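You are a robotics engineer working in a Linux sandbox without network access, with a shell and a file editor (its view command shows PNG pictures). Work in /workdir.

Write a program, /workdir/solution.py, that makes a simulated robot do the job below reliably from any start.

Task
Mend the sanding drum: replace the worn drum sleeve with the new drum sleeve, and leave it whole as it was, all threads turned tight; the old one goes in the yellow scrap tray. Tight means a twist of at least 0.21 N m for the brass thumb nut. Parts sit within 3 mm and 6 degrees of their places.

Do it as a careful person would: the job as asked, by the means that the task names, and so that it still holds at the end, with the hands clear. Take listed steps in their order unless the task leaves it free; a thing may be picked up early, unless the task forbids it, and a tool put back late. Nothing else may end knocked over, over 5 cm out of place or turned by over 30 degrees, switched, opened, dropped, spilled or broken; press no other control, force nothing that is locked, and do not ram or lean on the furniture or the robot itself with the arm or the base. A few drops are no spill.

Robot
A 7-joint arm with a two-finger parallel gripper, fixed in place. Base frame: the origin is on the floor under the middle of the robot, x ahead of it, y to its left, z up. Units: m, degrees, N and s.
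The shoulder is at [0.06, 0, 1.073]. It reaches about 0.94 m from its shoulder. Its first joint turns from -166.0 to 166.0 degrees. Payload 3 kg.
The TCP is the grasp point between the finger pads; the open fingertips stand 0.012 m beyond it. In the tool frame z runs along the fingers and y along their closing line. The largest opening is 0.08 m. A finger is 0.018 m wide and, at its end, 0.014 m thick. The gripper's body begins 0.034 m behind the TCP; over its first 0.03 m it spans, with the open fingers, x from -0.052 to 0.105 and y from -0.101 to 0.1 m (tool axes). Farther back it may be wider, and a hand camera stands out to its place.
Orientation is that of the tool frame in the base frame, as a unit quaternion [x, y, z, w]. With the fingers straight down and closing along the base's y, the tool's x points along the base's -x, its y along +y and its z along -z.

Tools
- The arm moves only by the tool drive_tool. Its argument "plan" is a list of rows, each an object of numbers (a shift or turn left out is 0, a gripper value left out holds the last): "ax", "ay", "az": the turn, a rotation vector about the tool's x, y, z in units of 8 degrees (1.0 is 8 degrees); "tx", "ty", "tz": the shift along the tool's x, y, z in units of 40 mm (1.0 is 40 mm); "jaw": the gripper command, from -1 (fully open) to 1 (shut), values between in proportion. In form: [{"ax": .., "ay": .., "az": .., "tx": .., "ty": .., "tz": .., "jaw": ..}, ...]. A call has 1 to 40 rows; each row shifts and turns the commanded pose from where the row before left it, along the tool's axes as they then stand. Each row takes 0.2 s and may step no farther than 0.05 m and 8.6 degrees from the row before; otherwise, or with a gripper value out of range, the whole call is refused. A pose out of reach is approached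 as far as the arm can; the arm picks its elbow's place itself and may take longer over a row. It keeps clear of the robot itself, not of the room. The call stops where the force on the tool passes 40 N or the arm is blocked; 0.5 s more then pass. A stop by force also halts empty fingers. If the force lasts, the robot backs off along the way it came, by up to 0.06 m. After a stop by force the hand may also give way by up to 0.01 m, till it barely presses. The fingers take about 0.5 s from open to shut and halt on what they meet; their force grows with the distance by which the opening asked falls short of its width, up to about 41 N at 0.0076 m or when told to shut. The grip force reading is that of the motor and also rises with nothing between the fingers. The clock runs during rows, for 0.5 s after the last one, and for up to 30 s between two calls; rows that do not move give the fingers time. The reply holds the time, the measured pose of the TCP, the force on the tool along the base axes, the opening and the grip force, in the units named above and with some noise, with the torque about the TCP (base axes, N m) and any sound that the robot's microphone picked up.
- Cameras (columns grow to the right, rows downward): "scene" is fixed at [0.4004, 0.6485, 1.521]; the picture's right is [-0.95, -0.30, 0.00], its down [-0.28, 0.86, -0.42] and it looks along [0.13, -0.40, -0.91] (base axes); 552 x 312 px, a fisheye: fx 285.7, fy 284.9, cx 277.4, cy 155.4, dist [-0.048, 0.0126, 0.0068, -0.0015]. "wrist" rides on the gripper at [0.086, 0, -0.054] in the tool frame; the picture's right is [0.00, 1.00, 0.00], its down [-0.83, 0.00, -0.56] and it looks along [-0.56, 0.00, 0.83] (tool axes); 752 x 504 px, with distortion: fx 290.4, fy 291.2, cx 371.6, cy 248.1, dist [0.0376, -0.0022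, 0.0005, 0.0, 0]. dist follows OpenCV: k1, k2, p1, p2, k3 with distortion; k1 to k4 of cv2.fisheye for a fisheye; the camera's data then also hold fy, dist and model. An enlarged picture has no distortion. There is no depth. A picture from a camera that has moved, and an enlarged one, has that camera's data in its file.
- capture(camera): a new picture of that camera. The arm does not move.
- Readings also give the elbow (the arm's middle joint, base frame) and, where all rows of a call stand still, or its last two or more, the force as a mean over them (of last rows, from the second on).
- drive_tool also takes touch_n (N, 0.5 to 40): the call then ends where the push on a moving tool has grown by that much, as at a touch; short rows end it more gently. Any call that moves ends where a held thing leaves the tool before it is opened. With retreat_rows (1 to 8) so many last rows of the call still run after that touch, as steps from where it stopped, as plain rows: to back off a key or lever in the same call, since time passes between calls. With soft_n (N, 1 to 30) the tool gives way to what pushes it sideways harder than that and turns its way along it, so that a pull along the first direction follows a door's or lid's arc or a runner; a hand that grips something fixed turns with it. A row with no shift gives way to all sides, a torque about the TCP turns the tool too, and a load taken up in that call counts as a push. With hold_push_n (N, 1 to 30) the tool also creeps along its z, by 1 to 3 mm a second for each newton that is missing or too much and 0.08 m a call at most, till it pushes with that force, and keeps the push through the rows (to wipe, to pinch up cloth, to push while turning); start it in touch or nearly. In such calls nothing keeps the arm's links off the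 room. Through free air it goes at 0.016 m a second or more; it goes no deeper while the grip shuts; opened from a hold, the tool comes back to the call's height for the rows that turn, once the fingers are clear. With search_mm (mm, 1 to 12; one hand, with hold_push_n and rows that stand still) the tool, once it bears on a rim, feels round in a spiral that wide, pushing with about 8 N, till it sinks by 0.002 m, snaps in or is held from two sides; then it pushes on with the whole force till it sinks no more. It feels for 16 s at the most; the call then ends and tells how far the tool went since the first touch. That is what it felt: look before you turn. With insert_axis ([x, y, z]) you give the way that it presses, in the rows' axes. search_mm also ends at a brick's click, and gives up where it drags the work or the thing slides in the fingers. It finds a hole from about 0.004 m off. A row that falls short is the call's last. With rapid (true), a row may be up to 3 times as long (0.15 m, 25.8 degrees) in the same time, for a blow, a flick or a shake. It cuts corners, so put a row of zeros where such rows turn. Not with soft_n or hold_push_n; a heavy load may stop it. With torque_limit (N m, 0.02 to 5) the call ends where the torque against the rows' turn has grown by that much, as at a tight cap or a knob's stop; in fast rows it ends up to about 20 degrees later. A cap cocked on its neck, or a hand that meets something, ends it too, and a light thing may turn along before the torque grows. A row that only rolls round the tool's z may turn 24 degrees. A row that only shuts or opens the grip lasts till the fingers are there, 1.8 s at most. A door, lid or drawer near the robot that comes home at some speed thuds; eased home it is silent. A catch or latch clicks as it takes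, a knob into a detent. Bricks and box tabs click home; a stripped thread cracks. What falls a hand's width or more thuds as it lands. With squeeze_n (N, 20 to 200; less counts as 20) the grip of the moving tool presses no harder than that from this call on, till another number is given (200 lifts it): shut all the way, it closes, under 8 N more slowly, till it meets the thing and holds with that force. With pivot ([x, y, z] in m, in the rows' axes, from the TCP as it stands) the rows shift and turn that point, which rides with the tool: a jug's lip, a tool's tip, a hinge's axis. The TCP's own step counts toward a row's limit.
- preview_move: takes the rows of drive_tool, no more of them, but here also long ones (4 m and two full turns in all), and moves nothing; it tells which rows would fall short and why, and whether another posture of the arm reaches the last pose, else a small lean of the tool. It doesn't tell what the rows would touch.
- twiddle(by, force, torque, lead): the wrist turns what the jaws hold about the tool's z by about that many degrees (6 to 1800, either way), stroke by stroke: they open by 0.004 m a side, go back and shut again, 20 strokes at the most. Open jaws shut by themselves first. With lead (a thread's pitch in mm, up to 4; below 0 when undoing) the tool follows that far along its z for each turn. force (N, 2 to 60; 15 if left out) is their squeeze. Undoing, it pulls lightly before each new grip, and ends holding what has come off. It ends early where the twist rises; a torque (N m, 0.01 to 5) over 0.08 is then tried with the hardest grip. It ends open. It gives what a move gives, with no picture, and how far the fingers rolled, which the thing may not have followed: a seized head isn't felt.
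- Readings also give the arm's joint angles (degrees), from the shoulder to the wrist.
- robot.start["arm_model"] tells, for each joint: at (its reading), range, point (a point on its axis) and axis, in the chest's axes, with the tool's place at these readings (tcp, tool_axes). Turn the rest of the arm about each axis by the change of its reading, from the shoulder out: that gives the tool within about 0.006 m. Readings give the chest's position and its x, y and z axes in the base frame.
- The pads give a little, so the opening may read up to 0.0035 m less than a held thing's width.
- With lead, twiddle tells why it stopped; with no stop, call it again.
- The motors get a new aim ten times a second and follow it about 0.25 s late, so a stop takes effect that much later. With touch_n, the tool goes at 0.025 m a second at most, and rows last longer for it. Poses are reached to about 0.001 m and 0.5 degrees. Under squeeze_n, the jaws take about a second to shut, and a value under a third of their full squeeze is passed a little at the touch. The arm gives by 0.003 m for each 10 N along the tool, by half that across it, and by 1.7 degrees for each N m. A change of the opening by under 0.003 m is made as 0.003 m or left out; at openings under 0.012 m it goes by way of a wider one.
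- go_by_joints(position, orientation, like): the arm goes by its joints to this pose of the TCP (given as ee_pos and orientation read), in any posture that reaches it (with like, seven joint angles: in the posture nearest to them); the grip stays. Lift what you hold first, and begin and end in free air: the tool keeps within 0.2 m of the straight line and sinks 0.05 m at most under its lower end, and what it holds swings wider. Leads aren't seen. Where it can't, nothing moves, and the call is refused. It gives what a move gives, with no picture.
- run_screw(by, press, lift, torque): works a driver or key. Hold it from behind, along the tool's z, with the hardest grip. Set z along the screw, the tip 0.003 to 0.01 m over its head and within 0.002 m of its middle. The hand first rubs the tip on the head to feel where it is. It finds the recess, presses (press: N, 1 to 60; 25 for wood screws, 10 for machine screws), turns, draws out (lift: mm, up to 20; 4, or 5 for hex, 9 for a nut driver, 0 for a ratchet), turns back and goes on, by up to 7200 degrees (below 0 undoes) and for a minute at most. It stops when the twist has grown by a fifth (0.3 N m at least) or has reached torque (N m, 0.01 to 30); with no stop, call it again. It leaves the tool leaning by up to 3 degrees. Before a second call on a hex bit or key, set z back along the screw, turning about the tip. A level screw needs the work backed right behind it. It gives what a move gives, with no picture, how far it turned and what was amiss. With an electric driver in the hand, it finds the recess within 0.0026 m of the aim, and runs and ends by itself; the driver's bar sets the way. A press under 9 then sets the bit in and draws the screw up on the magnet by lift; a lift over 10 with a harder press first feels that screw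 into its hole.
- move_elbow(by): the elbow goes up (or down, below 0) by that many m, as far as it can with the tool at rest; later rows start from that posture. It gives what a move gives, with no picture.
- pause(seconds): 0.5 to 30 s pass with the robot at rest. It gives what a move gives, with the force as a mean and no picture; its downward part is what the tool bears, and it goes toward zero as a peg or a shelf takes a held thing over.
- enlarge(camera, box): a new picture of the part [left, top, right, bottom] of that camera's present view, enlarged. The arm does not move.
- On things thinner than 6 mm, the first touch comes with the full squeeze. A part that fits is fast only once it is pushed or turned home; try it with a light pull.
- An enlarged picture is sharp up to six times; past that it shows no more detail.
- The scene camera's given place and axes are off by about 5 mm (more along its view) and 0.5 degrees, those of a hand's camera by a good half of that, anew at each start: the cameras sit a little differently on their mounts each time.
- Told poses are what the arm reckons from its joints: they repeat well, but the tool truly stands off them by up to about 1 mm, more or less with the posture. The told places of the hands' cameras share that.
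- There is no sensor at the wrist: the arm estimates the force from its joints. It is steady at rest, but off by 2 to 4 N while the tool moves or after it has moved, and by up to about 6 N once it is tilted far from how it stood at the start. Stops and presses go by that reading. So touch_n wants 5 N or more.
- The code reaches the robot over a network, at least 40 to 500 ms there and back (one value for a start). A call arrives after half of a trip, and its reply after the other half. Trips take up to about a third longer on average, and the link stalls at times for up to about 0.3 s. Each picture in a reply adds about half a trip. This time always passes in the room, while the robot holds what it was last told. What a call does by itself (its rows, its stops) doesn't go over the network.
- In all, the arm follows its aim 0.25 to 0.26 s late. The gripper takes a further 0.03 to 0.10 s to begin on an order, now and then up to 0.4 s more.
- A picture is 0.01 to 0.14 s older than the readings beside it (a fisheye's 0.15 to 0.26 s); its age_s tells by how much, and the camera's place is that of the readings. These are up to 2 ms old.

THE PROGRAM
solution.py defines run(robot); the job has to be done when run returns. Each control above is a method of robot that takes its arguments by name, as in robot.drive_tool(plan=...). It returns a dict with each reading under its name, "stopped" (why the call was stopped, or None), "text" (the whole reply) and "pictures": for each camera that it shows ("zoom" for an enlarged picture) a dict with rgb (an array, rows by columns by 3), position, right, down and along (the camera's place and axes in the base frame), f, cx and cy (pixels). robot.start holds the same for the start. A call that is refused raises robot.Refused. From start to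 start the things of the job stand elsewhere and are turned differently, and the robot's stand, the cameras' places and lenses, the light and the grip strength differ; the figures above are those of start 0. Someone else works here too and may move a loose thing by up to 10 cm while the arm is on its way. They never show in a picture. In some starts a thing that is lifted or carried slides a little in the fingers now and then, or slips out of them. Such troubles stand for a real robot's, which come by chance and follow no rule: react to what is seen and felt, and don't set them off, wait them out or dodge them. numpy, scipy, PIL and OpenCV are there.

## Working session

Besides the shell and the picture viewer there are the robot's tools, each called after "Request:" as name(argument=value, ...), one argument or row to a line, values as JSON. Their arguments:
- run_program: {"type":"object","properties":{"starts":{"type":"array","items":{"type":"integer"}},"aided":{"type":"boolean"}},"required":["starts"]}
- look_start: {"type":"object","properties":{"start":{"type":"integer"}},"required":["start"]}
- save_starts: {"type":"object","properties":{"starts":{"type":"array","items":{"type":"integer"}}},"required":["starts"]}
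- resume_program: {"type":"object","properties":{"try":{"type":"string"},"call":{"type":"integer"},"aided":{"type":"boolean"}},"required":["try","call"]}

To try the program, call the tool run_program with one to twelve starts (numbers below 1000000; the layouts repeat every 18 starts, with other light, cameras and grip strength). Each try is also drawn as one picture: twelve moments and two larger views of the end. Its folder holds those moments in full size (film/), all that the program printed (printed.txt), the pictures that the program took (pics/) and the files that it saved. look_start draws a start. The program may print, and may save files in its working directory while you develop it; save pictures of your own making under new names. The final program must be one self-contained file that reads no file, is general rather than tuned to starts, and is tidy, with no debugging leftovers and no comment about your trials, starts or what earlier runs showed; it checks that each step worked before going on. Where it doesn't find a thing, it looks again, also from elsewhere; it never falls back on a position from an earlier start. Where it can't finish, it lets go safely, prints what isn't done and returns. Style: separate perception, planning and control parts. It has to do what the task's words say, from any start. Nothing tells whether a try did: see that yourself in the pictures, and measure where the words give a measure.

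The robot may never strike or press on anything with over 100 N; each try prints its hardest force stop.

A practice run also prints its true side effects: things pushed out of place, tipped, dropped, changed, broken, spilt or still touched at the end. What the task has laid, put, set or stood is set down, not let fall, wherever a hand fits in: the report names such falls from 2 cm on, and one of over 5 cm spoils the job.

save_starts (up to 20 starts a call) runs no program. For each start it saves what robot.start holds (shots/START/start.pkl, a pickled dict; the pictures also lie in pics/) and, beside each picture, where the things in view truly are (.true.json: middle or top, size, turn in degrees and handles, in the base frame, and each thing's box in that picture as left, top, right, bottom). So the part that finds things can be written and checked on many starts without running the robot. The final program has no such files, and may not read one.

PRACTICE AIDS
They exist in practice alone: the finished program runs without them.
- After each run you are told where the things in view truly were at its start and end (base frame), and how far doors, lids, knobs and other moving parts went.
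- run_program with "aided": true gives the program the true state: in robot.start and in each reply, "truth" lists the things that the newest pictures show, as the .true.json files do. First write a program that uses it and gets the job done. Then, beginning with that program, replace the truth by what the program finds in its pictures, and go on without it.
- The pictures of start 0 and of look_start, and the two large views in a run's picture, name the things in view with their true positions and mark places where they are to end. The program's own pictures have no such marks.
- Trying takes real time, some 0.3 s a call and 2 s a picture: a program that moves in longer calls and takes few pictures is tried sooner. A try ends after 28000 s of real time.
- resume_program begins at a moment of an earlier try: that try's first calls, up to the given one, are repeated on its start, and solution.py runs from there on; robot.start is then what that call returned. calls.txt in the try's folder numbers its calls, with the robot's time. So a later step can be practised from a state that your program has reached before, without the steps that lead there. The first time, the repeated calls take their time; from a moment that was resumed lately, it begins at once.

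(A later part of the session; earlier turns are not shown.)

```bash
cd /workdir && sed -n 900,1290p dev/main.py
```

```text
    """The lean at which to let a part go on the bench: upright if that can be, else on its side or its head."""
    needed = upright_lean(grasp)
    topples = np.degrees(np.arctan2(part.width, part.height))
    for tilt, slack in ((0, 0.4 * topples), (90, 0.5 * (90 - topples)), (180, 180)):
        wanted = needed - np.copysign(tilt, needed)
        lean = float(np.clip(wanted, *part.leans))
        if abs(lean - wanted) < slack:
            break
    return lean


# ======================================================================= control

class Arm:
    """Moves the tool by straight lines and keeps track of the commanded pose."""
    STEP, TURN, ROLL = 0.04, 8.0, 22.5

    def __init__(self, robot):
        self.robot = robot
        self.reading = robot.start
        self.aim = self.pose
        self.holding = 0.0     # width of what is gripped

    @property
    def pose(self):
        return Pose(np.array(self.reading['ee_pos'], float), Rot.from_quat(self.reading['orientation']))

    @property
    def opening(self):
        return self.reading['gripper_width']

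    @property
    def twist(self):
        """The torque that resists a clockwise turn, as seen from above."""
        return -self.reading['ft_torque'][2]

    def drive(self, rows, **options):
        """Run rows; gives the reason if they were stopped."""
        stopped = None
        for first in range(0, len(rows), 40):
            self.reading = self.robot.drive_tool(plan=rows[first:first + 40], **options)
            stopped = self.reading['stopped']
            if stopped:
                self.aim = self.pose
                break
        if self.holding and (self.opening < self.holding - 0.006 or 'left the tool' in (stopped or '')):
            self.holding = 0.0
            raise Trouble('the part has slipped out of the fingers')
        return stopped

    @staticmethod
    def rows(start, goal, step, most_turn=TURN):
        turn = (start.R.inv() * goal.R).as_rotvec(degrees=True)
        shift = goal.p - start.p
        count = int(np.ceil(max(np.linalg.norm(shift) / step, np.linalg.norm(turn) / most_turn, 1)))
        rows = []
        for k in range(count):
            now = start.R * Rot.from_rotvec(turn * k / count, degrees=True)
            values = np.append(now.inv().apply(shift) / 0.04, turn / 8) / count
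            rows.append(dict(zip(('tx', 'ty', 'tz', 'ax', 'ay', 'az'), map(float, values))))
        return rows

    def can_follow(self, goals):
        rows = [row for start, goal in zip([self.aim] + goals, goals) for row in self.rows(start, goal, 0.15, 30)]
        return 'fall short' not in self.robot.preview_move(plan=rows[:40])['text']

    def follow(self, goals, step, **options):
        rows = [row for start, goal in zip([self.aim] + goals, goals) for row in self.rows(start, goal, step)]
        self.aim = goals[-1]
        return self.drive(rows, **options)

    def move(self, *goals, step=STEP):
        """Through free air."""
        stopped = self.follow(list(goals), step)
        if stopped:
            raise Trouble(f'the arm was stopped: {stopped}')
        if np.linalg.norm(self.pose.p - goals[-1].p) > 0.008:
            self.aim = self.pose
            raise Trouble('the arm fell short of its goal')

    def settle(self, goal, within=0.0006):
        """Move to a pose and trim off the error that is left."""
        self.move(goal)
        for _ in range(2):
            error = self.pose.p - goal.p
            turn = (goal.R.inv() * self.pose.R).as_rotvec()
            if np.linalg.norm(error * [1, 1, 0.6]) < within and np.degrees(np.linalg.norm(turn)) < 0.5:
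                break
            self.aim = goal.nudged(0.5 * np.append(error, turn))
            self.move(goal)

    def feel(self, goal, push=6, step=0.005):
        """Move till something is met; True if so. Only a stop that repeats counts."""
        last = None
        for _ in range(6):
            if not self.follow([goal], step, touch_n=push):
                return False
            if last is not None and np.linalg.norm(self.pose.p - last) < 0.001:
                break
            last = self.pose.p
        return True

    def feel_round(self, push=9):
        """Press down and circle, till the held part sinks over what it bears on."""
        down = self.aim.R.inv().apply(-UP)
        self.drive([{}] * 10, hold_push_n=push, search_mm=3, insert_axis=[float(v) for v in down])
        self.aim = self.pose

    def roll(self, angle, rate=ROLL, shift=None, **options):
        """Turn about the vertical tool axis, counter-clockwise from above; True if it was stopped."""
        count = int(np.ceil(abs(angle) / rate))
        rows = [{'az': float(-angle / count / 8)} for _ in range(count)]
        if shift is not None:
            half_way = self.aim.turned(angle * (count // 2) / count)
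            rows[count // 2:count // 2] = self.rows(half_way, half_way.shifted(shift), self.STEP)
            self.aim = self.aim.shifted(shift)
        self.aim = self.aim.turned(angle)
        return bool(self.drive(rows, **options))

    def rest(self):
        self.drive([{}, {}])

    def open(self, width=WIDE_OPEN):
        self.holding = 0.0
        if abs(self.opening - width) > 0.002:
            self.drive([{'jaw': float(max(1 - 2 * width / WIDE_OPEN, -1))}])

    def shut(self, squeeze=HARD):
        self.drive([{'jaw': 1}], squeeze_n=squeeze)

    def grip(self, part):
        self.shut(part.squeeze)
        if not -0.004 < self.opening - part.width < 0.003:
            self.open(opening_for(part))
            raise Trouble(f'the fingers did not shut on the {part.name}')
        self.holding = part.width


# ======================================================================== skills

class Skill:
    """Something the robot can do, with the means that all skills share."""

    def __init__(self, arm, eye, scene, planner):
        self.arm, self.eye, self.scene, self.planner = arm, eye, scene, planner
        self.reach = planner.reach

    @property
    def ahead(self):
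        return self.reach.facing(self.scene.drum.p)

    def travel(self, goal, guarded=False):
        """Up, across above everything, and down to a pose."""
        route = self.planner.route(self.arm.aim, goal)
        step = 0.025 if self.scene.held else Arm.STEP
        self.arm.move(*route + [goal] * (not guarded), step=step)
        if guarded and self.arm.feel(goal, push=8):
            raise Trouble('the hand met something on its way down')


class Scout(Skill):
    """Goes and looks, and keeps the scene up to date."""
    overview = None

    def look_from_above(self, point, back=0.14, height=0.29, yaw=None):
        yaw = self.reach.facing(point) if yaw is None else yaw
        self.travel(self.reach.within(hand(point - back * direction(yaw), yaw).at_height(self.scene.drum.p[2] + height)))
        return self.eye.wide()

    def vantages(self, point):
        """Wide pictures of the bench round a point, each from somewhere else."""
        facing = self.reach.facing(point)
        yield self.look_from_above(point, 0.08, 0.24)
        for turn in (60, -60):
            yield self.look_from_above(point, 0.05, 0.22, facing + turn)
        yield self.look_from_above(self.scene.drum.p, -0.02, 0.25, self.ahead + 160)
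        for x, y in ((0, -0.25), (-0.25, 0), (0.25, 0), (-0.25, -0.25), (0.25, -0.25)):
            yield self.look_from_above(self.scene.board.apply(np.array([x, y, 0])), 0.08, 0.24)

    def scan(self):
        """Wide pictures all round the robot, from above anything on the bench."""
        arm, shoulder = self.arm, self.reach.shoulder
        yield self.eye.wide()
        now = self.reach.facing(arm.pose.p)
        arm.move(arm.aim.at_height(max(arm.aim.p[2], shoulder[2])))
        for yaw in sorted(range(-100, 101, 40), key=lambda y: abs(y - 20)):
            arc = np.linspace(now, yaw, int(abs(yaw - now) / 25) + 2)[1:]
            arm.move(*[hand(shoulder + 0.42 * direction(a), a, 10) for a in arc])
            now = yaw
            yield self.eye.wide()

    def find_drum(self):
        scene = self.scene
        for view in self.scan():
            scene.drum = detect_drum(view)
            if scene.drum:
                scene.drum = detect_drum(self.look_from_above(scene.drum.p, 0.08, 0.28))
            if scene.drum:
                return
        raise Trouble('the drum is not to be seen')

    def sight_cap(self, tool):
        """The washer and the nut from one tool pose: the told camera, and where the camera sees them."""
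        scene = self.scene
        self.travel(tool)
        view = self.eye.close([(CAP, scene.drum)], 0.02)
        cap = fit(view, CAP, [scene.drum, scene.drum.turned(15)], SHIFT + SPIN, 0.02, 0.015)
        if cap is None:
            raise Trouble('the nut is not where the drum was seen')
        scene.drum = Pose(cap.p, scene.drum.R)
        return view.told, view.camera.local(scene.over_drum(NUT.seat + NUT.height))

    def touch_top(self, point):
        """The height of the top near a point, felt with shut fingers."""
        arm = self.arm
        arm.move(hand(point + 0.03 * UP, self.ahead))
        arm.shut()
        if not arm.feel(arm.aim.shifted(-0.035 * UP), push=5, step=0.002):
            raise Trouble('the nut was not felt')
        height = arm.pose.p[2] - FINGERTIP
        arm.move(hand(point + 0.06 * UP, self.ahead))
        arm.open()
        return height

    def measure_drum(self):
        """Find the drum and learn the camera's error: see the nut from several sides, then touch it."""
        scene, top = self.scene, NUT.seat + NUT.height
        self.find_drum()
        sightings = [self.sight_cap(hand(scene.over_drum(top + height), self.ahead + turn))
                     for height, turn in ((0.09, 0), (0.035, -70), (0.035, 10), (0.035, 110))]
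        _, point, misfit = solve_mount(sightings, scene.drum.p[2] + top)
        if misfit > 0.001:
            raise Trouble('the views of the nut do not agree')
        self.eye.mount, point, _ = solve_mount(sightings, self.touch_top(point))
        scene.drum = Pose(point - top * UP, scene.drum.R)
        along = scene.drum.yaw + 90 * round(wrap(self.ahead - 90 - scene.drum.yaw) / 90)
        scene.board = upright(scene.over_drum(-BOARD.high), along)
        scene.where = {part: scene.seat(part) for part in (WORN, WASHER, NUT)}

    def survey(self):
        self.overview = self.look_from_above(self.scene.drum.p, 0.17, 0.3)
        if not self.see_tray(self.overview):
            self.find_tray()
        self.search(NEW, [self.overview])

    def see_tray(self, view):
        found = detect_tray(view, self.scene.drum.p[2], self.scene.cover(view), self.scene.tray)
        self.scene.tray = found or self.scene.tray
        return found is not None

    def find_tray(self):
        if not any(self.see_tray(view) for view in self.vantages((self.scene.tray or self.scene.drum).p)):
            raise Trouble('the scrap tray is not to be seen')

    def see_drum(self, view):
        """Bring the drum's pose up to date from a close picture; False if it is not there."""
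        guesses = [self.scene.drum.turned(angle) for angle in (0, 5, -5, 11, -11)]
        found = fit(view, DRUM, guesses, LEVEL + SPIN, 0.006, 0, self.scene.cover(view), least=0.5)
        if found is not None:
            self.scene.move_drum(found)
        return found is not None

    def see_base(self, view):
        """Notice from a wide picture if the drum has been moved; False if it is not shown."""
        scene = self.scene
        found = detect_base(view, scene.drum, scene.cover(view)[len(scene.things()):])
        if found is not None and (apart(found.p, scene.drum.p) > 0.003 or abs(wrap(found.yaw - scene.drum.yaw)) > 3):
            scene.move_drum(found)
        return found is not None

    def refind_drum(self):
        if not any(self.see_base(view) for view in self.vantages(self.scene.drum.p)):
            raise Trouble('the drum is not to be seen')

    def see(self, part, span=0.012, rise=0.006):
        """Bring a part's pose up to date from a close picture; if it is not there, it counts as lost."""
        scene = self.scene
        guess = scene.where[part]
        view = self.eye.close([(part.shape, guess)], span + 0.004)
        found = fit_part(view, part, guess, span, rise, scene.cover(view, part), None if guess.tilt < 0.1 else (12,))
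        if found is None:
            scene.lose(part)
        else:
            scene.where[part] = part.stood_up(found) if found.tilt < 3 else found
        return found is not None

    def see_grasp(self, view=None):
        """Measure how the held part sits in the fingers."""
        scene, part = self.scene, self.scene.held
        view = view or self.eye.close([(part.shape, self.arm.pose * scene.grasp)])
        found = fit_part(view, part, view.tool * scene.grasp, 0.008, 0.008, tips=(12, 30), held=True)
        if found is None:
            self.arm.rest()
            raise Trouble(f'the {part.name} does not sit well in the fingers')
        scene.grasp = view.tool.inv() * found

    def confirm(self, part, guess):
        """Look closely from two sides at what seems to be a part; True if it is."""
        scene, views = self.scene, []
        for tool in self.planner.viewpoints(part.middle(guess)):
            self.travel(tool)
            views.append(self.eye.close([(part.shape, guess)], 0.02))
        pose = recognise(views, part, guess, [scene.cover(view, part) for view in views])
        if pose is None or not scene.plausible(part, pose):
            return False
        scene.where[part] = part.stood_up(pose) if pose.tilt < 3 else pose
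        return True

    def search(self, part, views=()):
        """Find a part, however it lies, beginning where it was last seen."""
        scene = self.scene
        scene.lose(part)
        for view in chain(views, self.vantages(scene.last_seen.get(part, scene.drum.p))):
            self.see_base(view)
            for guess in detect_part(view, part, scene.places(part), scene.cover(view, part)):
                if scene.plausible(part, guess, 0.02) and self.confirm(part, guess):
                    return
        raise Trouble(f'the {part.name} is not to be seen')

    def locate(self, part):
        if part not in self.scene.where:
            self.search(part)

    def seated(self, part):
        """Look whether a part sits in its place on the drum."""
        scene = self.scene
        self.travel(hand(scene.over_drum(SPINDLE_TOP + 0.045), self.ahead))
        view = self.eye.close([(DRUM, scene.drum)], 0.006)
        self.see_drum(view)
        seat = scene.seat(part)
        found = fit_part(view, part, seat, 0.004, 0.006, scene.cover(view, part), tips=())
        if found is None:
            scene.lose(part)
            return False
        scene.where[part] = part.stood_up(found) if found.tilt < 3 else found
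        return apart(part.middle(found), seat.p) < 0.002 and abs(found.p[2] - seat.p[2]) < 0.0015 and found.tilt < 3


class Handler(Skill):
    """Takes parts and puts them down."""

    def __init__(self, scout):
        super().__init__(scout.arm, scout.eye, scout.scene, scout.planner)
        self.scout = scout

    def above(self, part, tool):
        """The tool pose raised till the fingers are clear of the part."""
        top = part.highest(self.scene.where[part])
        if self.scene.on_spindle(part):
            top = max(top, self.scene.drum.p[2] + SPINDLE_TOP)
        return tool.at_height(top + FINGERTIP + 0.022)

    def choose_grip(self, part, least_lean):
        for choice in self.planner.grips(part, least_lean)[:30]:
            tool = self.planner.grip_on(part, *choice)[0]
            if self.arm.can_follow(self.planner.route(self.arm.aim, tool) + [tool]):
                return choice
        raise Trouble(f'the {part.name} is out of reach')

    def approach(self, part, least_lean):
        """Bring the open hand over a part and see that the part is there; gives the grip's yaw and lean."""
        scene = self.scene
        self.arm.open(opening_for(part))
        for _ in range(4):
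            self.scout.locate(part)
            before = scene.where[part]
            choice = self.choose_grip(part, least_lean)
            self.travel(self.above(part, self.planner.grip_on(part, *choice)[0]), guarded=True)
            if self.scout.see(part):
                now = scene.where[part]
                if np.linalg.norm(now.p - before.p) < 0.008 and angle_between(now.axis, before.axis) < 8:
                    return choice
        raise Trouble(f'the {part.name} is not to be found')

    def pick(self, part, least_lean):
        choice = self.approach(part, least_lean)
        tool, _ = self.planner.grip_on(part, *choice)
        self.arm.move(self.above(part, tool))
        if self.arm.feel(tool.shifted(0.003 * UP)) and self.arm.pose.p[2] > tool.p[2] + 0.005:
            raise Trouble(f'the fingers met something at the {part.name}')
        self.arm.settle(tool)
        self.arm.grip(part)
        self.lift(part, self.arm.pose.inv() * tool * self.planner.grip_on(part, *choice)[1])

    def lift(self, part, grasp):
        """Lift the gripped part off what bears it."""
        scene = self.scene
        rise = 0.012
        if scene.on_spindle(part):
            rise = max(scene.drum.p[2] + SPINDLE_TOP + 0.008 - scene.where[part].p[2], rise)
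        scene.lose(part)
```

```bash
cd /workdir && sed -n 1290,1660p dev/main.py; cat dev/wrap.py dev/x2.py dev/build.sh
```

```text
        scene.lose(part)
        scene.held, scene.grasp = part, grasp
        if self.arm.feel(self.arm.aim.shifted(rise * UP), push=8):
            raise Trouble(f'the {part.name} does not come free')

    def take(self, part, least_lean=0):
        """Get a part into the hand, upright. One that has fallen over is first stood up on the bench."""
        for _ in range(5):
            self.pick(part, least_lean)
            if (self.arm.pose * self.scene.grasp).tilt < 6 and -15 < upright_lean(self.scene.grasp) < 35:
                return
            self.park()
        raise Trouble(f'the {part.name} cannot be stood up')

    def release(self):
        scene, part = self.scene, self.scene.held
        scene.where[part] = self.arm.pose * scene.grasp
        scene.held = None
        self.arm.open(opening_for(part))
        return part

    def withdraw(self, part):
        self.arm.move(self.above(part, self.arm.aim), step=0.015)

    def set_down(self, spot, yaw, look=True):
        """Put the held part down at a spot, feeling for the ground."""
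        scene, planner = self.scene, self.planner

        def over(height):
            return planner.carrying(spot + height * UP, yaw, resting_lean(scene.held, scene.grasp))

        self.travel(over(0.025))
        if look:
            self.scout.see_grasp()
        self.arm.move(over(0.018), step=0.01)
        if not self.arm.feel(over(-0.015), push=5, step=0.003):
            raise Trouble('no ground was felt')
        part = self.release()
        self.withdraw(part)
        return part

    def park(self, look=True):
        """Put the held part on a free spot of the bench, and see how it has come to rest."""
        scene, planner = self.scene, self.planner
        lean = resting_lean(scene.held, scene.grasp)
        for spot, yaw in planner.parking(self.scout.overview)[:30]:
            tool = planner.carrying(spot, yaw, lean)
            if self.arm.can_follow(planner.route(self.arm.aim, tool) + [tool]):
                self.scout.see(self.set_down(spot, yaw, look))
                return
        raise Trouble('no free spot is in reach')

    def let_go(self):
        """Get to a safe state: nothing in the hand, and the hand above everything."""
        arm, scene = self.arm, self.scene
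        part = scene.held or NUT
        try:
            if scene.held and arm.holding:
                below = arm.pose * scene.grasp
                if apart(below.p, scene.drum.p) < 0.008 and below.p[2] < scene.drum.p[2] + SPINDLE_TOP - 0.002:
                    arm.feel(arm.aim.shifted((scene.seat(part).p[2] - below.p[2]) * UP))
                    self.release()
                else:
                    self.park(look=False)
        except Trouble as trouble:
            print(f'  trouble: {trouble}')
        if scene.held and not arm.holding:
            scene.last_seen[part], scene.held = arm.pose.p, None
        if not scene.held:
            arm.open(max(arm.opening, opening_for(part)))
        if scene.drum:
            arm.follow([arm.aim.at_height(max(arm.aim.p[2], self.planner.safe_height(arm.aim)))], 0.015)

    def line_up(self, yaw):
        """Bring the held part upright just over the spindle, measuring both in one picture."""
        arm, scene, part = self.arm, self.scene, self.scene.held

        def over(height):
            return self.planner.carrying(scene.over_drum(height), yaw)

        for _ in range(4):
            before = scene.drum
            self.travel(over(SPINDLE_TOP + 0.028))
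            view = self.eye.close([(DRUM, scene.drum), (part.shape, arm.pose * scene.grasp)], 0.006)
            self.scout.see_grasp(view)
            if not self.scout.see_drum(view):
                self.scout.refind_drum()
            elif apart(before.p, scene.drum.p) < 0.003 and (view.tool * scene.grasp).tilt < 3:
                break
        else:
            raise Trouble('the drum is not to be found')
        entry = CORE.high + 0.002 if part.tall else SPINDLE_TOP
        arm.move(over(entry + 0.008), step=0.01)
        self.scout.see_grasp()
        arm.settle(over(entry + 0.003))

    def lower_on(self, depth, yaw):
        """Lower the held part over the spindle till its underside is at a height over the drum's."""
        arm, scene, part = self.arm, self.scene, self.scene.held

        def is_down():
            self.scout.see_grasp()
            return (arm.pose * scene.grasp).p[2] - scene.drum.p[2] < depth + 0.0025

        for _ in range(3):
            self.line_up(yaw)
            arm.feel(self.planner.carrying(scene.over_drum(depth - 0.004), yaw), push=14 if part.tall else 6, step=0.003)
            if is_down():
                return
            arm.feel_round()
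            if is_down():
                return
            arm.move(arm.aim.shifted((scene.drum.p[2] + SPINDLE_TOP + 0.01 - part.lowest(arm.pose * scene.grasp)) * UP), step=0.01)
        raise Trouble(f'the {part.name} does not go on')


class Fitter(Skill):
    """Turns the nut by hand, half a turn at a time."""
    STROKE = 180.0
    HOLD = 0.017           # of the TCP over the nut's underside, which keeps the fingertips off the washer
    TIGHT = 0.21

    def __init__(self, scout):
        super().__init__(scout.arm, scout.eye, scout.scene, scout.planner)
        self.scout = scout

    def gap(self):
        return self.scene.where[NUT].p[2] - self.scene.seat(NUT).p[2]

    def stroke_start(self, sense):
        """Where a stroke begins, so that it stays in the middle of the wrist's range."""
        return self.ahead + 35 - sense * self.STROKE / 2

    def grip(self, sense):
        """Wind the open hand back, look at the nut, and grip it."""
        arm, scene = self.arm, self.scene

        def grip_pose():
            return hand(scene.where[NUT].p + self.HOLD * UP, self.stroke_start(sense))

        arm.open(opening_for(NUT))
        if np.linalg.norm(arm.pose.p - grip_pose().p) > 0.005 or abs(lean_of(arm.pose)) > 2:
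            self.travel(grip_pose().shifted(0.03 * UP))
            if not self.scout.see(NUT):
                raise Trouble('the nut is not where it was')
            arm.move(grip_pose().shifted(0.02 * UP))
            if arm.feel(grip_pose()):
                raise Trouble('the fingers met something at the nut')
        else:
            back = self.reach.turn(grip_pose()) - self.reach.turn(arm.aim)
            if abs(back) > 1:
                arm.roll(back)
        if not self.scout.see(NUT, 0.003, 0.002):
            raise Trouble('the nut is not to be seen between the fingers')
        scene.move_drum(Pose(np.append(scene.where[NUT].p[:2], scene.drum.p[2]), scene.drum.R), keep=NUT)
        off = arm.pose.inv() * grip_pose()
        if np.linalg.norm(off.p) > 0.001 or np.degrees(off.R.magnitude()) > 2:
            arm.settle(grip_pose())
        arm.grip(NUT)

    def turn(self, angle, **options):
        """Turn the gripped nut, following its thread; gives how far it went."""
        arm, scene = self.arm, self.scene
        before = self.reach.turn(arm.pose)
        arm.roll(angle, shift=angle / 360 * PITCH * UP if abs(angle) > 60 else None, **options)
        turned = self.reach.turn(arm.pose) - before
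        scene.where[NUT] = scene.where[NUT].turned(turned).shifted(turned / 360 * PITCH * UP)
        return abs(turned)

    def press(self, depth):
        """Lean on the gripped nut with the arm's own give, about 3 N for each mm."""
        self.arm.move(self.arm.aim.shifted(-depth * UP))

    def undo(self):
        """Turn the nut till it has stopped rising; ends gripping it."""
        gaps = []
        for _ in range(30):
            self.grip(+1)
            gaps.append(self.gap())
            if len(gaps) > 2 and gaps[-1] - gaps[-3] < PITCH / 2.5:
                if gaps[-1] < 0.004:
                    break
                self.turn(45)
                return
            if gaps[-1] < 0.0007:
                self.press(0.002)
                self.turn(50, rate=5)
                self.press(-0.002)
                self.turn(self.STROKE - 50)
            else:
                self.turn(self.STROKE)
        raise Trouble('the nut does not come undone')

    def start(self):
        """Turn the nut, pressing lightly, till the thread draws it down."""
        for _ in range(7):
            self.grip(-1)
            if self.gap() < THREAD_START - NUT.seat - PITCH:
                return
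            self.press(0.001)
            self.turn(-self.STROKE, rate=15, torque_limit=0.4)
        raise Trouble('the nut does not take its thread')

    def tighten(self):
        """Run the nut down, then ease it onto its seat till the twist is well over what is asked."""
        near = False
        for _ in range(20):
            if not self.arm.holding:
                self.grip(-1)
            free_run = min((self.gap() - 0.0005) / PITCH * 360, self.STROKE)
            if free_run > 60 and not near:
                near = self.turn(-free_run, torque_limit=0.4) < free_run - 5
            elif self.ease_home():
                return
            self.arm.open(opening_for(NUT))
        raise Trouble('the nut does not get tight')

    def ease_home(self):
        """One slow stroke, pressing the loose drum onto the board; True if the nut bore the twist wanted."""
        arm = self.arm
        self.press(0.0025)
        idle, room = arm.twist, self.STROKE
        while room > 3:
            if arm.twist - idle < 0.12:
                room -= max(self.turn(-min(room, 45), rate=3, torque_limit=0.25), 3)
            else:
                room -= max(self.turn(-3), 3)
            if arm.twist - idle > 1.8 * self.TIGHT:
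                arm.rest()
            if arm.twist - idle > 1.8 * self.TIGHT:
                loaded = arm.twist
                arm.open(opening_for(NUT))
                arm.rest()
                return loaded - arm.twist > 1.35 * self.TIGHT
        return False


# ======================================================================= the job

class Job:
    ATTEMPTS = 6

    def __init__(self, robot):
        self.arm, self.scene = Arm(robot), Scene()
        self.planner = Planner(self.scene, robot.start)
        self.scout = Scout(self.arm, Eye(robot, self.arm), self.scene, self.planner)
        self.handler, self.fitter = Handler(self.scout), Fitter(self.scout)

    def steps(self):
        return [('find and measure the drum', self.scout.measure_drum),
                ('find the tray and the new sleeve', self.scout.survey),
                ('take the nut off', self.remove_nut),
                ('take the washer off', self.remove_washer),
                ('put the worn sleeve in the scrap tray', self.scrap),
                ('fit the new sleeve', lambda: self.fit_on(NEW)),
                ('fit the washer', lambda: self.fit_on(WASHER)),
                ('screw the nut on tight', self.fit_nut),
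                ('check the result', self.inspect)]

    def attempt(self, step):
        """Try a step till it works; False if it does not."""
        for _ in range(self.ATTEMPTS):
            try:
                step()
                return True
            except Trouble as trouble:
                print(f'  trouble: {trouble}')
                self.handler.let_go()
        return False

    def is_parked(self, part):
        """Whether a part stands upright, well away from the drum."""
        self.scout.locate(part)
        pose = self.scene.where[part]
        return pose.tilt < 6 and apart(pose.p, self.scene.drum.p) > 0.12

    def remove_nut(self):
        self.scout.locate(NUT)
        if self.scene.on_spindle(NUT) and self.fitter.gap() < SPINDLE_TOP - NUT.seat - 0.002:
            self.fitter.undo()
            self.handler.lift(NUT, self.arm.pose.inv() * self.scene.where[NUT])
            self.handler.park()
        self.put_aside(NUT)

    def remove_washer(self):
        self.put_aside(WASHER)

    def put_aside(self, part):
        for _ in range(4):
            if self.is_parked(part):
                return
            self.handler.pick(part, 0)
            self.handler.park()
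        raise Trouble(f'the {part.name} does not stay where it is put')

    def scrap(self):
        scene, scout, planner = self.scene, self.scout, self.planner
        scout.locate(WORN)
        if scene.in_tray(WORN):
            return
        self.handler.take(WORN, round(lean_of(planner.drop_off(range(0, 31, 5)))))
        for _ in range(3):
            before, tool = scene.tray, planner.drop_off([upright_lean(scene.grasp)])
            over = tool.shifted(0.03 * direction(tool.yaw)).at_height(planner.safe_height(tool))
            scout.travel(planner.reach.within(over))
            if not scout.see_tray(scout.eye.wide()):
                scout.find_tray()
            elif apart(scene.tray.p, before.p) < 0.015:
                break
        else:
            raise Trouble('the scrap tray is not to be found')
        scout.see_grasp()
        floor = scene.tray.p + TRAY_FLOOR * UP
        wanted = planner.carrying(floor, tool.yaw)
        self.handler.set_down(floor + planner.reach.within(wanted).p - wanted.p, tool.yaw)
        if not (scout.see(WORN) and scene.in_tray(WORN)):
            raise Trouble('the worn sleeve is not in the tray')

    def fit_on(self, part):
        self.scout.locate(part)
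        if self.scene.on_spindle(part) and self.scout.seated(part):
            return
        self.handler.take(part)
        self.handler.lower_on(part.seat, self.scout.ahead)
        self.handler.withdraw(self.handler.release())
        if not self.scout.seated(part):
            raise Trouble(f'the {part.name} does not sit in its place')

    def fit_nut(self):
        scene = self.scene
        self.scout.locate(NUT)
        if not (scene.on_spindle(NUT) and self.fitter.gap() < THREAD_START - NUT.seat + 0.002):
            self.handler.take(NUT)
            self.handler.lower_on(THREAD_START, self.scout.ahead)
            self.handler.release()
            scene.where[NUT] = NUT.stood_up(scene.where[NUT])
        self.fitter.start()
        self.fitter.tighten()
        self.handler.withdraw(NUT)
        if not self.scout.seated(NUT):
            raise Trouble('the nut does not sit on the washer')

    def inspect(self):
        """Draw the hand back, and see that the worn sleeve is still in the tray."""
        scene, scout = self.scene, self.scout
        if WORN in scene.where:
            if not scout.see_tray(scout.look_from_above(scene.tray.p, 0.08, 0.24)):
                scout.find_tray()
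            scout.see(WORN)
        self.scrap()
        scout.look_from_above(scene.drum.p, 0.17, 0.3)


def run(robot):
    job = Job(robot)
    steps = job.steps()
    for number, (name, step) in enumerate(steps):
        print(name)
        try:
            done = job.attempt(step)
        except robot.Refused as refusal:
            print(f'  refused: {refusal}')
            job.handler.let_go()
            done = False
        if not done:
            print('Not done: ' + '; '.join(name for name, _ in steps[number:]) + '.')
            return
    print('Done: the new sleeve is on, the nut is tight and the worn sleeve is in the scrap tray.')


# ---------------------------------------------------------------- DEV WRAPPER
import time as _time, traceback as _tb, functools as _ft
_LOG = []
_FITS = []
import pickle as _pickle
_TRUTH = {}
_NAMES = {'nut': 'brass thumb nut', 'washer': 'clamp washer', 'worn sleeve': 'worn drum sleeve', 'new sleeve': 'new drum sleeve'}
_STATE = {'n': 0, 'pics': 0, 'clock': 0.0}
def _log(s):
    _LOG.append(f"[{_STATE['n']:4d} {_STATE['clock']:7.1f}] {s}")
def _f(v, k=4):
    return '[' + ' '.join(f'{x:.{k}f}' for x in v) + ']'
def _note_truth(r):
    for t in r.get('truth', []) or []:
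        if 'centre' in t:
            _TRUTH[t['name']] = t
class _Proxy:
    def __init__(self, robot):
        self._r = robot
        self.start = robot.start
        self.Refused = robot.Refused
        _note_truth(robot.start)
    def __getattr__(self, name):
        fn = getattr(self._r, name)
        def call(**kw):
            _STATE['n'] += 1
            r = fn(**kw)
            _STATE['clock'] = r.get('clock', _STATE['clock']) or _STATE['clock']
            _note_truth(r)
            if name == 'drive_tool':
                p = Pose(np.array(r['ee_pos']), Rot.from_quat(r['orientation']))
                opts = {k: v for k, v in kw.items() if k != 'plan'}
                jaw = [row['jaw'] for row in kw['plan'] if 'jaw' in row]
                snd = [l for l in r['text'].split('\n') if any(w in l.lower() for w in ('sound', 'heard', 'thud', 'crack', 'click'))]
                _log(f"  drive n={len(kw['plan'])} {opts or ''} {'jaw=%.2f' % jaw[0] if jaw else ''} -> {_f(p.p)} yaw {p.yaw:.1f} lean {lean_of(p):.1f} F{_f(r['wrist_force'],1)} Tz {r['ft_torque'][2]:.2f} w {r['gripper_width']:.4f} g {r['grip_force']:.0f} j7 {r['joint angles'][6]:.0f} {'STOP ' + str(r['stopped'])[11:60] if r['stopped'] else ''} {snd or ''}" + (' TEXT ' + r['text'][:300].replace('\n', ' | ') if 'search_mm' in kw else ''))
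            elif name == 'preview_move':
                _log('  preview ' + r['text'][:150])
            else:
                _STATE['pics'] += 1
                _log(f"  {name} pic#{_STATE['pics']} {kw.get('box', '')}")
            return r
        return call
def _cmp(name, pose):
    t = _TRUTH.get(name)
    if t is None or pose is None:
        return ''
    h = {'sanding drum': 0.129, 'yellow scrap tray': 0.035, 'brass thumb nut': 0.016, 'clamp washer': 0.009}.get(name, 0.074)
    return f" err_mm {_f((pose.apply(h / 2 * UP) - t['centre']) * 1000, 1)} true yaw {t['yaw']} tilt {t['tilt']}"
def _desc(p):
    return 'None' if p is None else f'{_f(p.p)} yaw {p.yaw:.1f} tilt {p.tilt:.1f}'
_fit0 = fit
def fit(view, shape, guesses, free, span, rise=0.0, cover=(), least=0.6):
    t0 = _time.process_time()
    r = _fit0(view, shape, guesses, free, span, rise, cover, least)
    tag = {DRUM: 'DRUM', WHOLE_DRUM: 'WHOLE', CAP: 'CAP', (TRAY,): 'TRAY', NUT.shape: 'NUT', NUT.squeezed_shape: 'NUT', NEW.squeezed_shape: 'SLEEVE', WASHER.shape: 'WASHER', NEW.shape: 'SLEEVE', (BASE,): 'BASE'}.get(shape, '?')
    name = {'DRUM': 'sanding drum', 'WHOLE': 'sanding drum', 'CAP': 'sanding drum', 'BASE': 'sanding drum', 'TRAY': 'yellow scrap tray', 'NUT': 'brass thumb nut', 'WASHER': 'clamp washer'}.get(tag)
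    if tag == 'SLEEVE' and r is not None:
        c = [n for n in ('worn drum sleeve', 'new drum sleeve') if n in _TRUTH]
        name = min(c, key=lambda n: np.linalg.norm(np.array(_TRUTH[n]['centre'][:2]) - r.p[:2]), default=None)
    q = agreement(view, shape, r, cover) if r is not None else 0
    _pk = lambda p: None if p is None else (p.p, p.R.as_quat())
    _sh = lambda s: [tuple(vars(x).values()) for x in s]
    _FITS.append(dict(pic=_STATE['pics'], tag=tag, name=name, camera=_pk(view.camera), tool=_pk(view.tool), opening=view.opening, guesses=[_pk(g) for g in guesses],
                      free=free, span=span, rise=rise, cover=[(_sh(s), _pk(p)) for s, p in cover], result=_pk(r), q=q, truth=dict(_TRUTH)))
    _log(f"    fit {tag} {_desc(r)} q {q:.2f}{_cmp(name, r)} ({_time.process_time()-t0:.1f}s)")
    return r
def _trace(cls, names):
    for n in names:
        def make(n, f):
            @_ft.wraps(f)
            def g(self, *a, **k):
                args = ' '.join(x.name if isinstance(x, Part) else (f'{x:.4g}' if isinstance(x, (int, float)) else '') for x in a)
                _log(f'> {n} {args}')
                try:
                    r = f(self, *a, **k)
                except Exception as e:
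                    _log(f'< {n} raised {type(e).__name__}: {e}')
                    raise
                if isinstance(r, (bool, float, np.bool_)):
                    _log(f'< {n} = {r}')
                return r
            return g
        if hasattr(cls, n):
            setattr(cls, n, make(n, getattr(cls, n)))
for _c in (Job, Scout, Handler, Fitter):
    _trace(_c, [n for n in vars(_c) if not n.startswith('_') and callable(getattr(_c, n)) and n not in
                ('steps', 'attempt', 'above', 'gap', 'stroke_start', 'vantages', 'scan', 'see_grasp', 'see_drum', 'locate', 'turn', 'press', 'withdraw',
                 'look_from_above', 'release', 'is_parked')])
_run0 = run
def run(robot):
    try:
        _run0(_Proxy(robot))
    except BaseException:
        print(_tb.format_exc())
        _LOG.append(_tb.format_exc())
    finally:
        _pickle.dump(_FITS, open('fits.pkl', 'wb'))
        open('log.txt', 'w').write('\n'.join(_LOG) + '\n')
        print('calls', _STATE['n'], 'pics', _STATE['pics'], 'clock', _STATE['clock'])


def run(robot):
    job = Job(robot)
    arm, f, scout = job.arm, job.fitter, job.scout
    scout.measure_drum()
    def yaws(tag):
        robot.enlarge(camera='wrist', box=[200, 50, 550, 450])
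        s = f"{tag}: nut {_TRUTH['brass thumb nut']['yaw']} drum {_TRUTH['sanding drum']['yaw']} {_TRUTH['sanding drum']['centre']}"
        _log(s); print(s)
    for k, back in enumerate((100, 112, 124, 135)):
        f.grip(+1)
        yaws('before undo')
        f.press(0.002)
        tw = []
        for _ in range(14):
            f.turn(3); tw.append(round(arm.twist, 2))
        print('undo twists', tw)
        f.press(-0.002)
        f.turn(back)
        yaws('undone')
        arm.open(opening_for(NUT))
        f.tighten()
        yaws('tight')
#!/bin/bash
cd /workdir
if [ "$1" = final ]; then cp dev/main.py solution.py; else cat dev/main.py dev/wrap.py > solution.py; fi
python3 -c "import ast;ast.parse(open('solution.py').read())" && python3 -c "import solution" && echo built
```

```bash
cd /workdir && cat runs/017_start3/printed.txt | head -40; grep -n "tighten\|ease_home\|nut [0-9-]" runs/017_start3/log.txt | head -60
```

```text
before undo: nut -45.0 drum -45.0 [0.499, 0.527, 0.821]
undo twists [0.07, -0.01, -0.02, -0.04, -0.13, -0.08, -0.08, -0.1, -0.13, -0.06, -0.03, 0.04, 0.03, 0.03]
undone: nut -130.0 drum -45.0 [0.499, 0.527, 0.821]
tight: nut -72.0 drum -55.0 [0.498, 0.527, 0.821]
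before undo: nut -72.0 drum -55.0 [0.498, 0.527, 0.821]
undo twists [0.66, 0.68, 0.27, 0.17, 0.2, -0.02, -0.0, -0.05, 0.03, 0.01, -0.05, -0.04, -0.13, -0.01]
undone: nut 81.0 drum -55.0 [0.498, 0.526, 0.821]
tight: nut -109.0 drum -91.0 [0.496, 0.526, 0.821]
before undo: nut -109.0 drum -91.0 [0.496, 0.526, 0.821]
undo twists [-0.26, -0.33, 0.36, 0.71, 0.27, 0.44, 0.23, 0.17, 0.12, 0.04, -0.01, 0.05, -0.06, -0.09]
undone: nut 48.0 drum -91.0 [0.496, 0.526, 0.821]
tight: nut -120.0 drum -102.0 [0.495, 0.525, 0.821]
before undo: nut -120.0 drum -102.0 [0.495, 0.525, 0.821]
undo twists [0.64, 0.49, 0.48, 0.41, 0.42, 0.3, 0.26, 0.16, 0.02, -0.0, -0.17, -0.09, -0.15, -0.01]
undone: nut 16.0 drum -102.0 [0.495, 0.525, 0.821]
Traceback (most recent call last):
  File "solution.py", line 1775, in run
    _run0(_Proxy(robot))
    ~~~~~^^^^^^^^^^^^^^^
  File "solution.py", line 1680, in run
    f.tighten()
    ~~~~~~~~~^^
  File "solution.py", line 1758, in g
    r = f(self, *a, **k)
  File "solution.py", line 1502, in tighten
    elif self.ease_home():
         ~~~~~~~~~~~~~~^^
  File "solution.py", line 1758, in g
    r = f(self, *a, **k)
  File "solution.py", line 1514, in ease_home
    room -= max(self.turn(-min(room, 45), rate=3, torque_limit=0.25), 3)
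                ~~~~~~~~~^^^^^^^^^^^^^^^^^^^^^^^^^^^^^^^^^^^^^^^^^^^
  File "solution.py", line 1454, in turn
    arm.roll(angle, shift=angle / 360 * PITCH * UP if abs(angle) > 60 else None, **options)
    ~~~~~~~~^^^^^^^^^^^^^^^^^^^^^^^^^^^^^^^^^^^^^^^^^^^^^^^^^^^^^^^^^^^^^^^^^^^^^^^^^^^^^^^
  File "solution.py", line 1017, in roll
    return bool(self.drive(rows, **options))
                ~~~~~~~~~~^^^^^^^^^^^^^^^^^
  File "solution.py", line 947, in drive
    raise Trouble('the part has slipped out of the fingers')
41:[  22    36.4] > see nut 0.003 0.002
47:[  25    37.9] before undo: nut -45.0 drum -45.0 [0.499, 0.527, 0.821]
66:[  43    54.5] undone: nut -130.0 drum -45.0 [0.499, 0.527, 0.821]
68:[  44    56.6] > tighten 
71:[  45    57.8] > see nut 0.003 0.002
77:[  48    60.6] > ease_home 
83:[  53    76.2] < ease_home = False
87:[  55    79.8] > see nut 0.003 0.002
93:[  58    83.1] > ease_home 
106:[  70   106.4] < ease_home = False
110:[  72   110.1] > see nut 0.003 0.002
118:[  77   114.2] > ease_home 
125:[  83   120.2] < ease_home = True
127:[  84   120.2] tight: nut -72.0 drum -55.0 [0.498, 0.527, 0.821]
130:[  85   123.0] > see nut 0.003 0.002
139:[  91   127.1] before undo: nut -72.0 drum -55.0 [0.498, 0.527, 0.821]
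158:[ 109   143.1] undone: nut 81.0 drum -55.0 [0.498, 0.526, 0.821]
160:[ 110   144.8] > tighten 
163:[ 111   145.9] > see nut 0.003 0.002
168:[ 113   147.9] > ease_home 
176:[ 120   166.9] < ease_home = False
180:[ 122   170.6] > see nut 0.003 0.002
187:[ 126   174.3] > ease_home 
196:[ 134   184.8] < ease_home = False
199:[ 135   186.1] > see nut 0.003 0.002
207:[ 140   190.2] > ease_home 
239:[ 171   227.9] < ease_home = False
243:[ 173   230.8] > see nut 0.003 0.002
249:[ 176   233.7] > ease_home 
270:[ 196   261.1] < ease_home = True
272:[ 197   261.1] tight: nut -109.0 drum -91.0 [0.496, 0.526, 0.821]
275:[ 198   262.7] > see nut 0.003 0.002
284:[ 204   266.9] before undo: nut -109.0 drum -91.0 [0.496, 0.526, 0.821]
303:[ 222   283.1] undone: nut 48.0 drum -91.0 [0.496, 0.526, 0.821]
305:[ 223   284.9] > tighten 
308:[ 224   285.8] > see nut 0.003 0.002
313:[ 226   287.7] > ease_home 
323:[ 235   309.7] < ease_home = False
327:[ 237   313.0] > see nut 0.003 0.002
332:[ 239   314.5] > ease_home 
367:[ 273   353.2] < ease_home = True
369:[ 274   353.2] tight: nut -120.0 drum -102.0 [0.495, 0.525, 0.821]
372:[ 275   355.0] > see nut 0.003 0.002
378:[ 278   357.0] before undo: nut -120.0 drum -102.0 [0.495, 0.525, 0.821]
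397:[ 296   373.2] undone: nut 16.0 drum -102.0 [0.495, 0.525, 0.821]
399:[ 297   374.3] > tighten 
402:[ 298   375.2] > see nut 0.003 0.002
410:[ 303   379.8] > ease_home 
426:[ 318   405.5] < ease_home = False
430:[ 320   408.8] > see nut 0.003 0.002
435:[ 322   410.3] > ease_home 
451:[ 337   434.3] < ease_home = False
455:[ 339   437.7] > see nut 0.003 0.002
463:[ 344   441.7] > ease_home 
475:[ 355   462.8] < ease_home = False
479:[ 357   466.1] > see nut 0.003 0.002
486:[ 361   469.3] > ease_home 
502:[ 376   494.4] < ease_home = False
506:[ 378   497.9] > see nut 0.003 0.002
513:[ 382   501.6] > ease_home 
```

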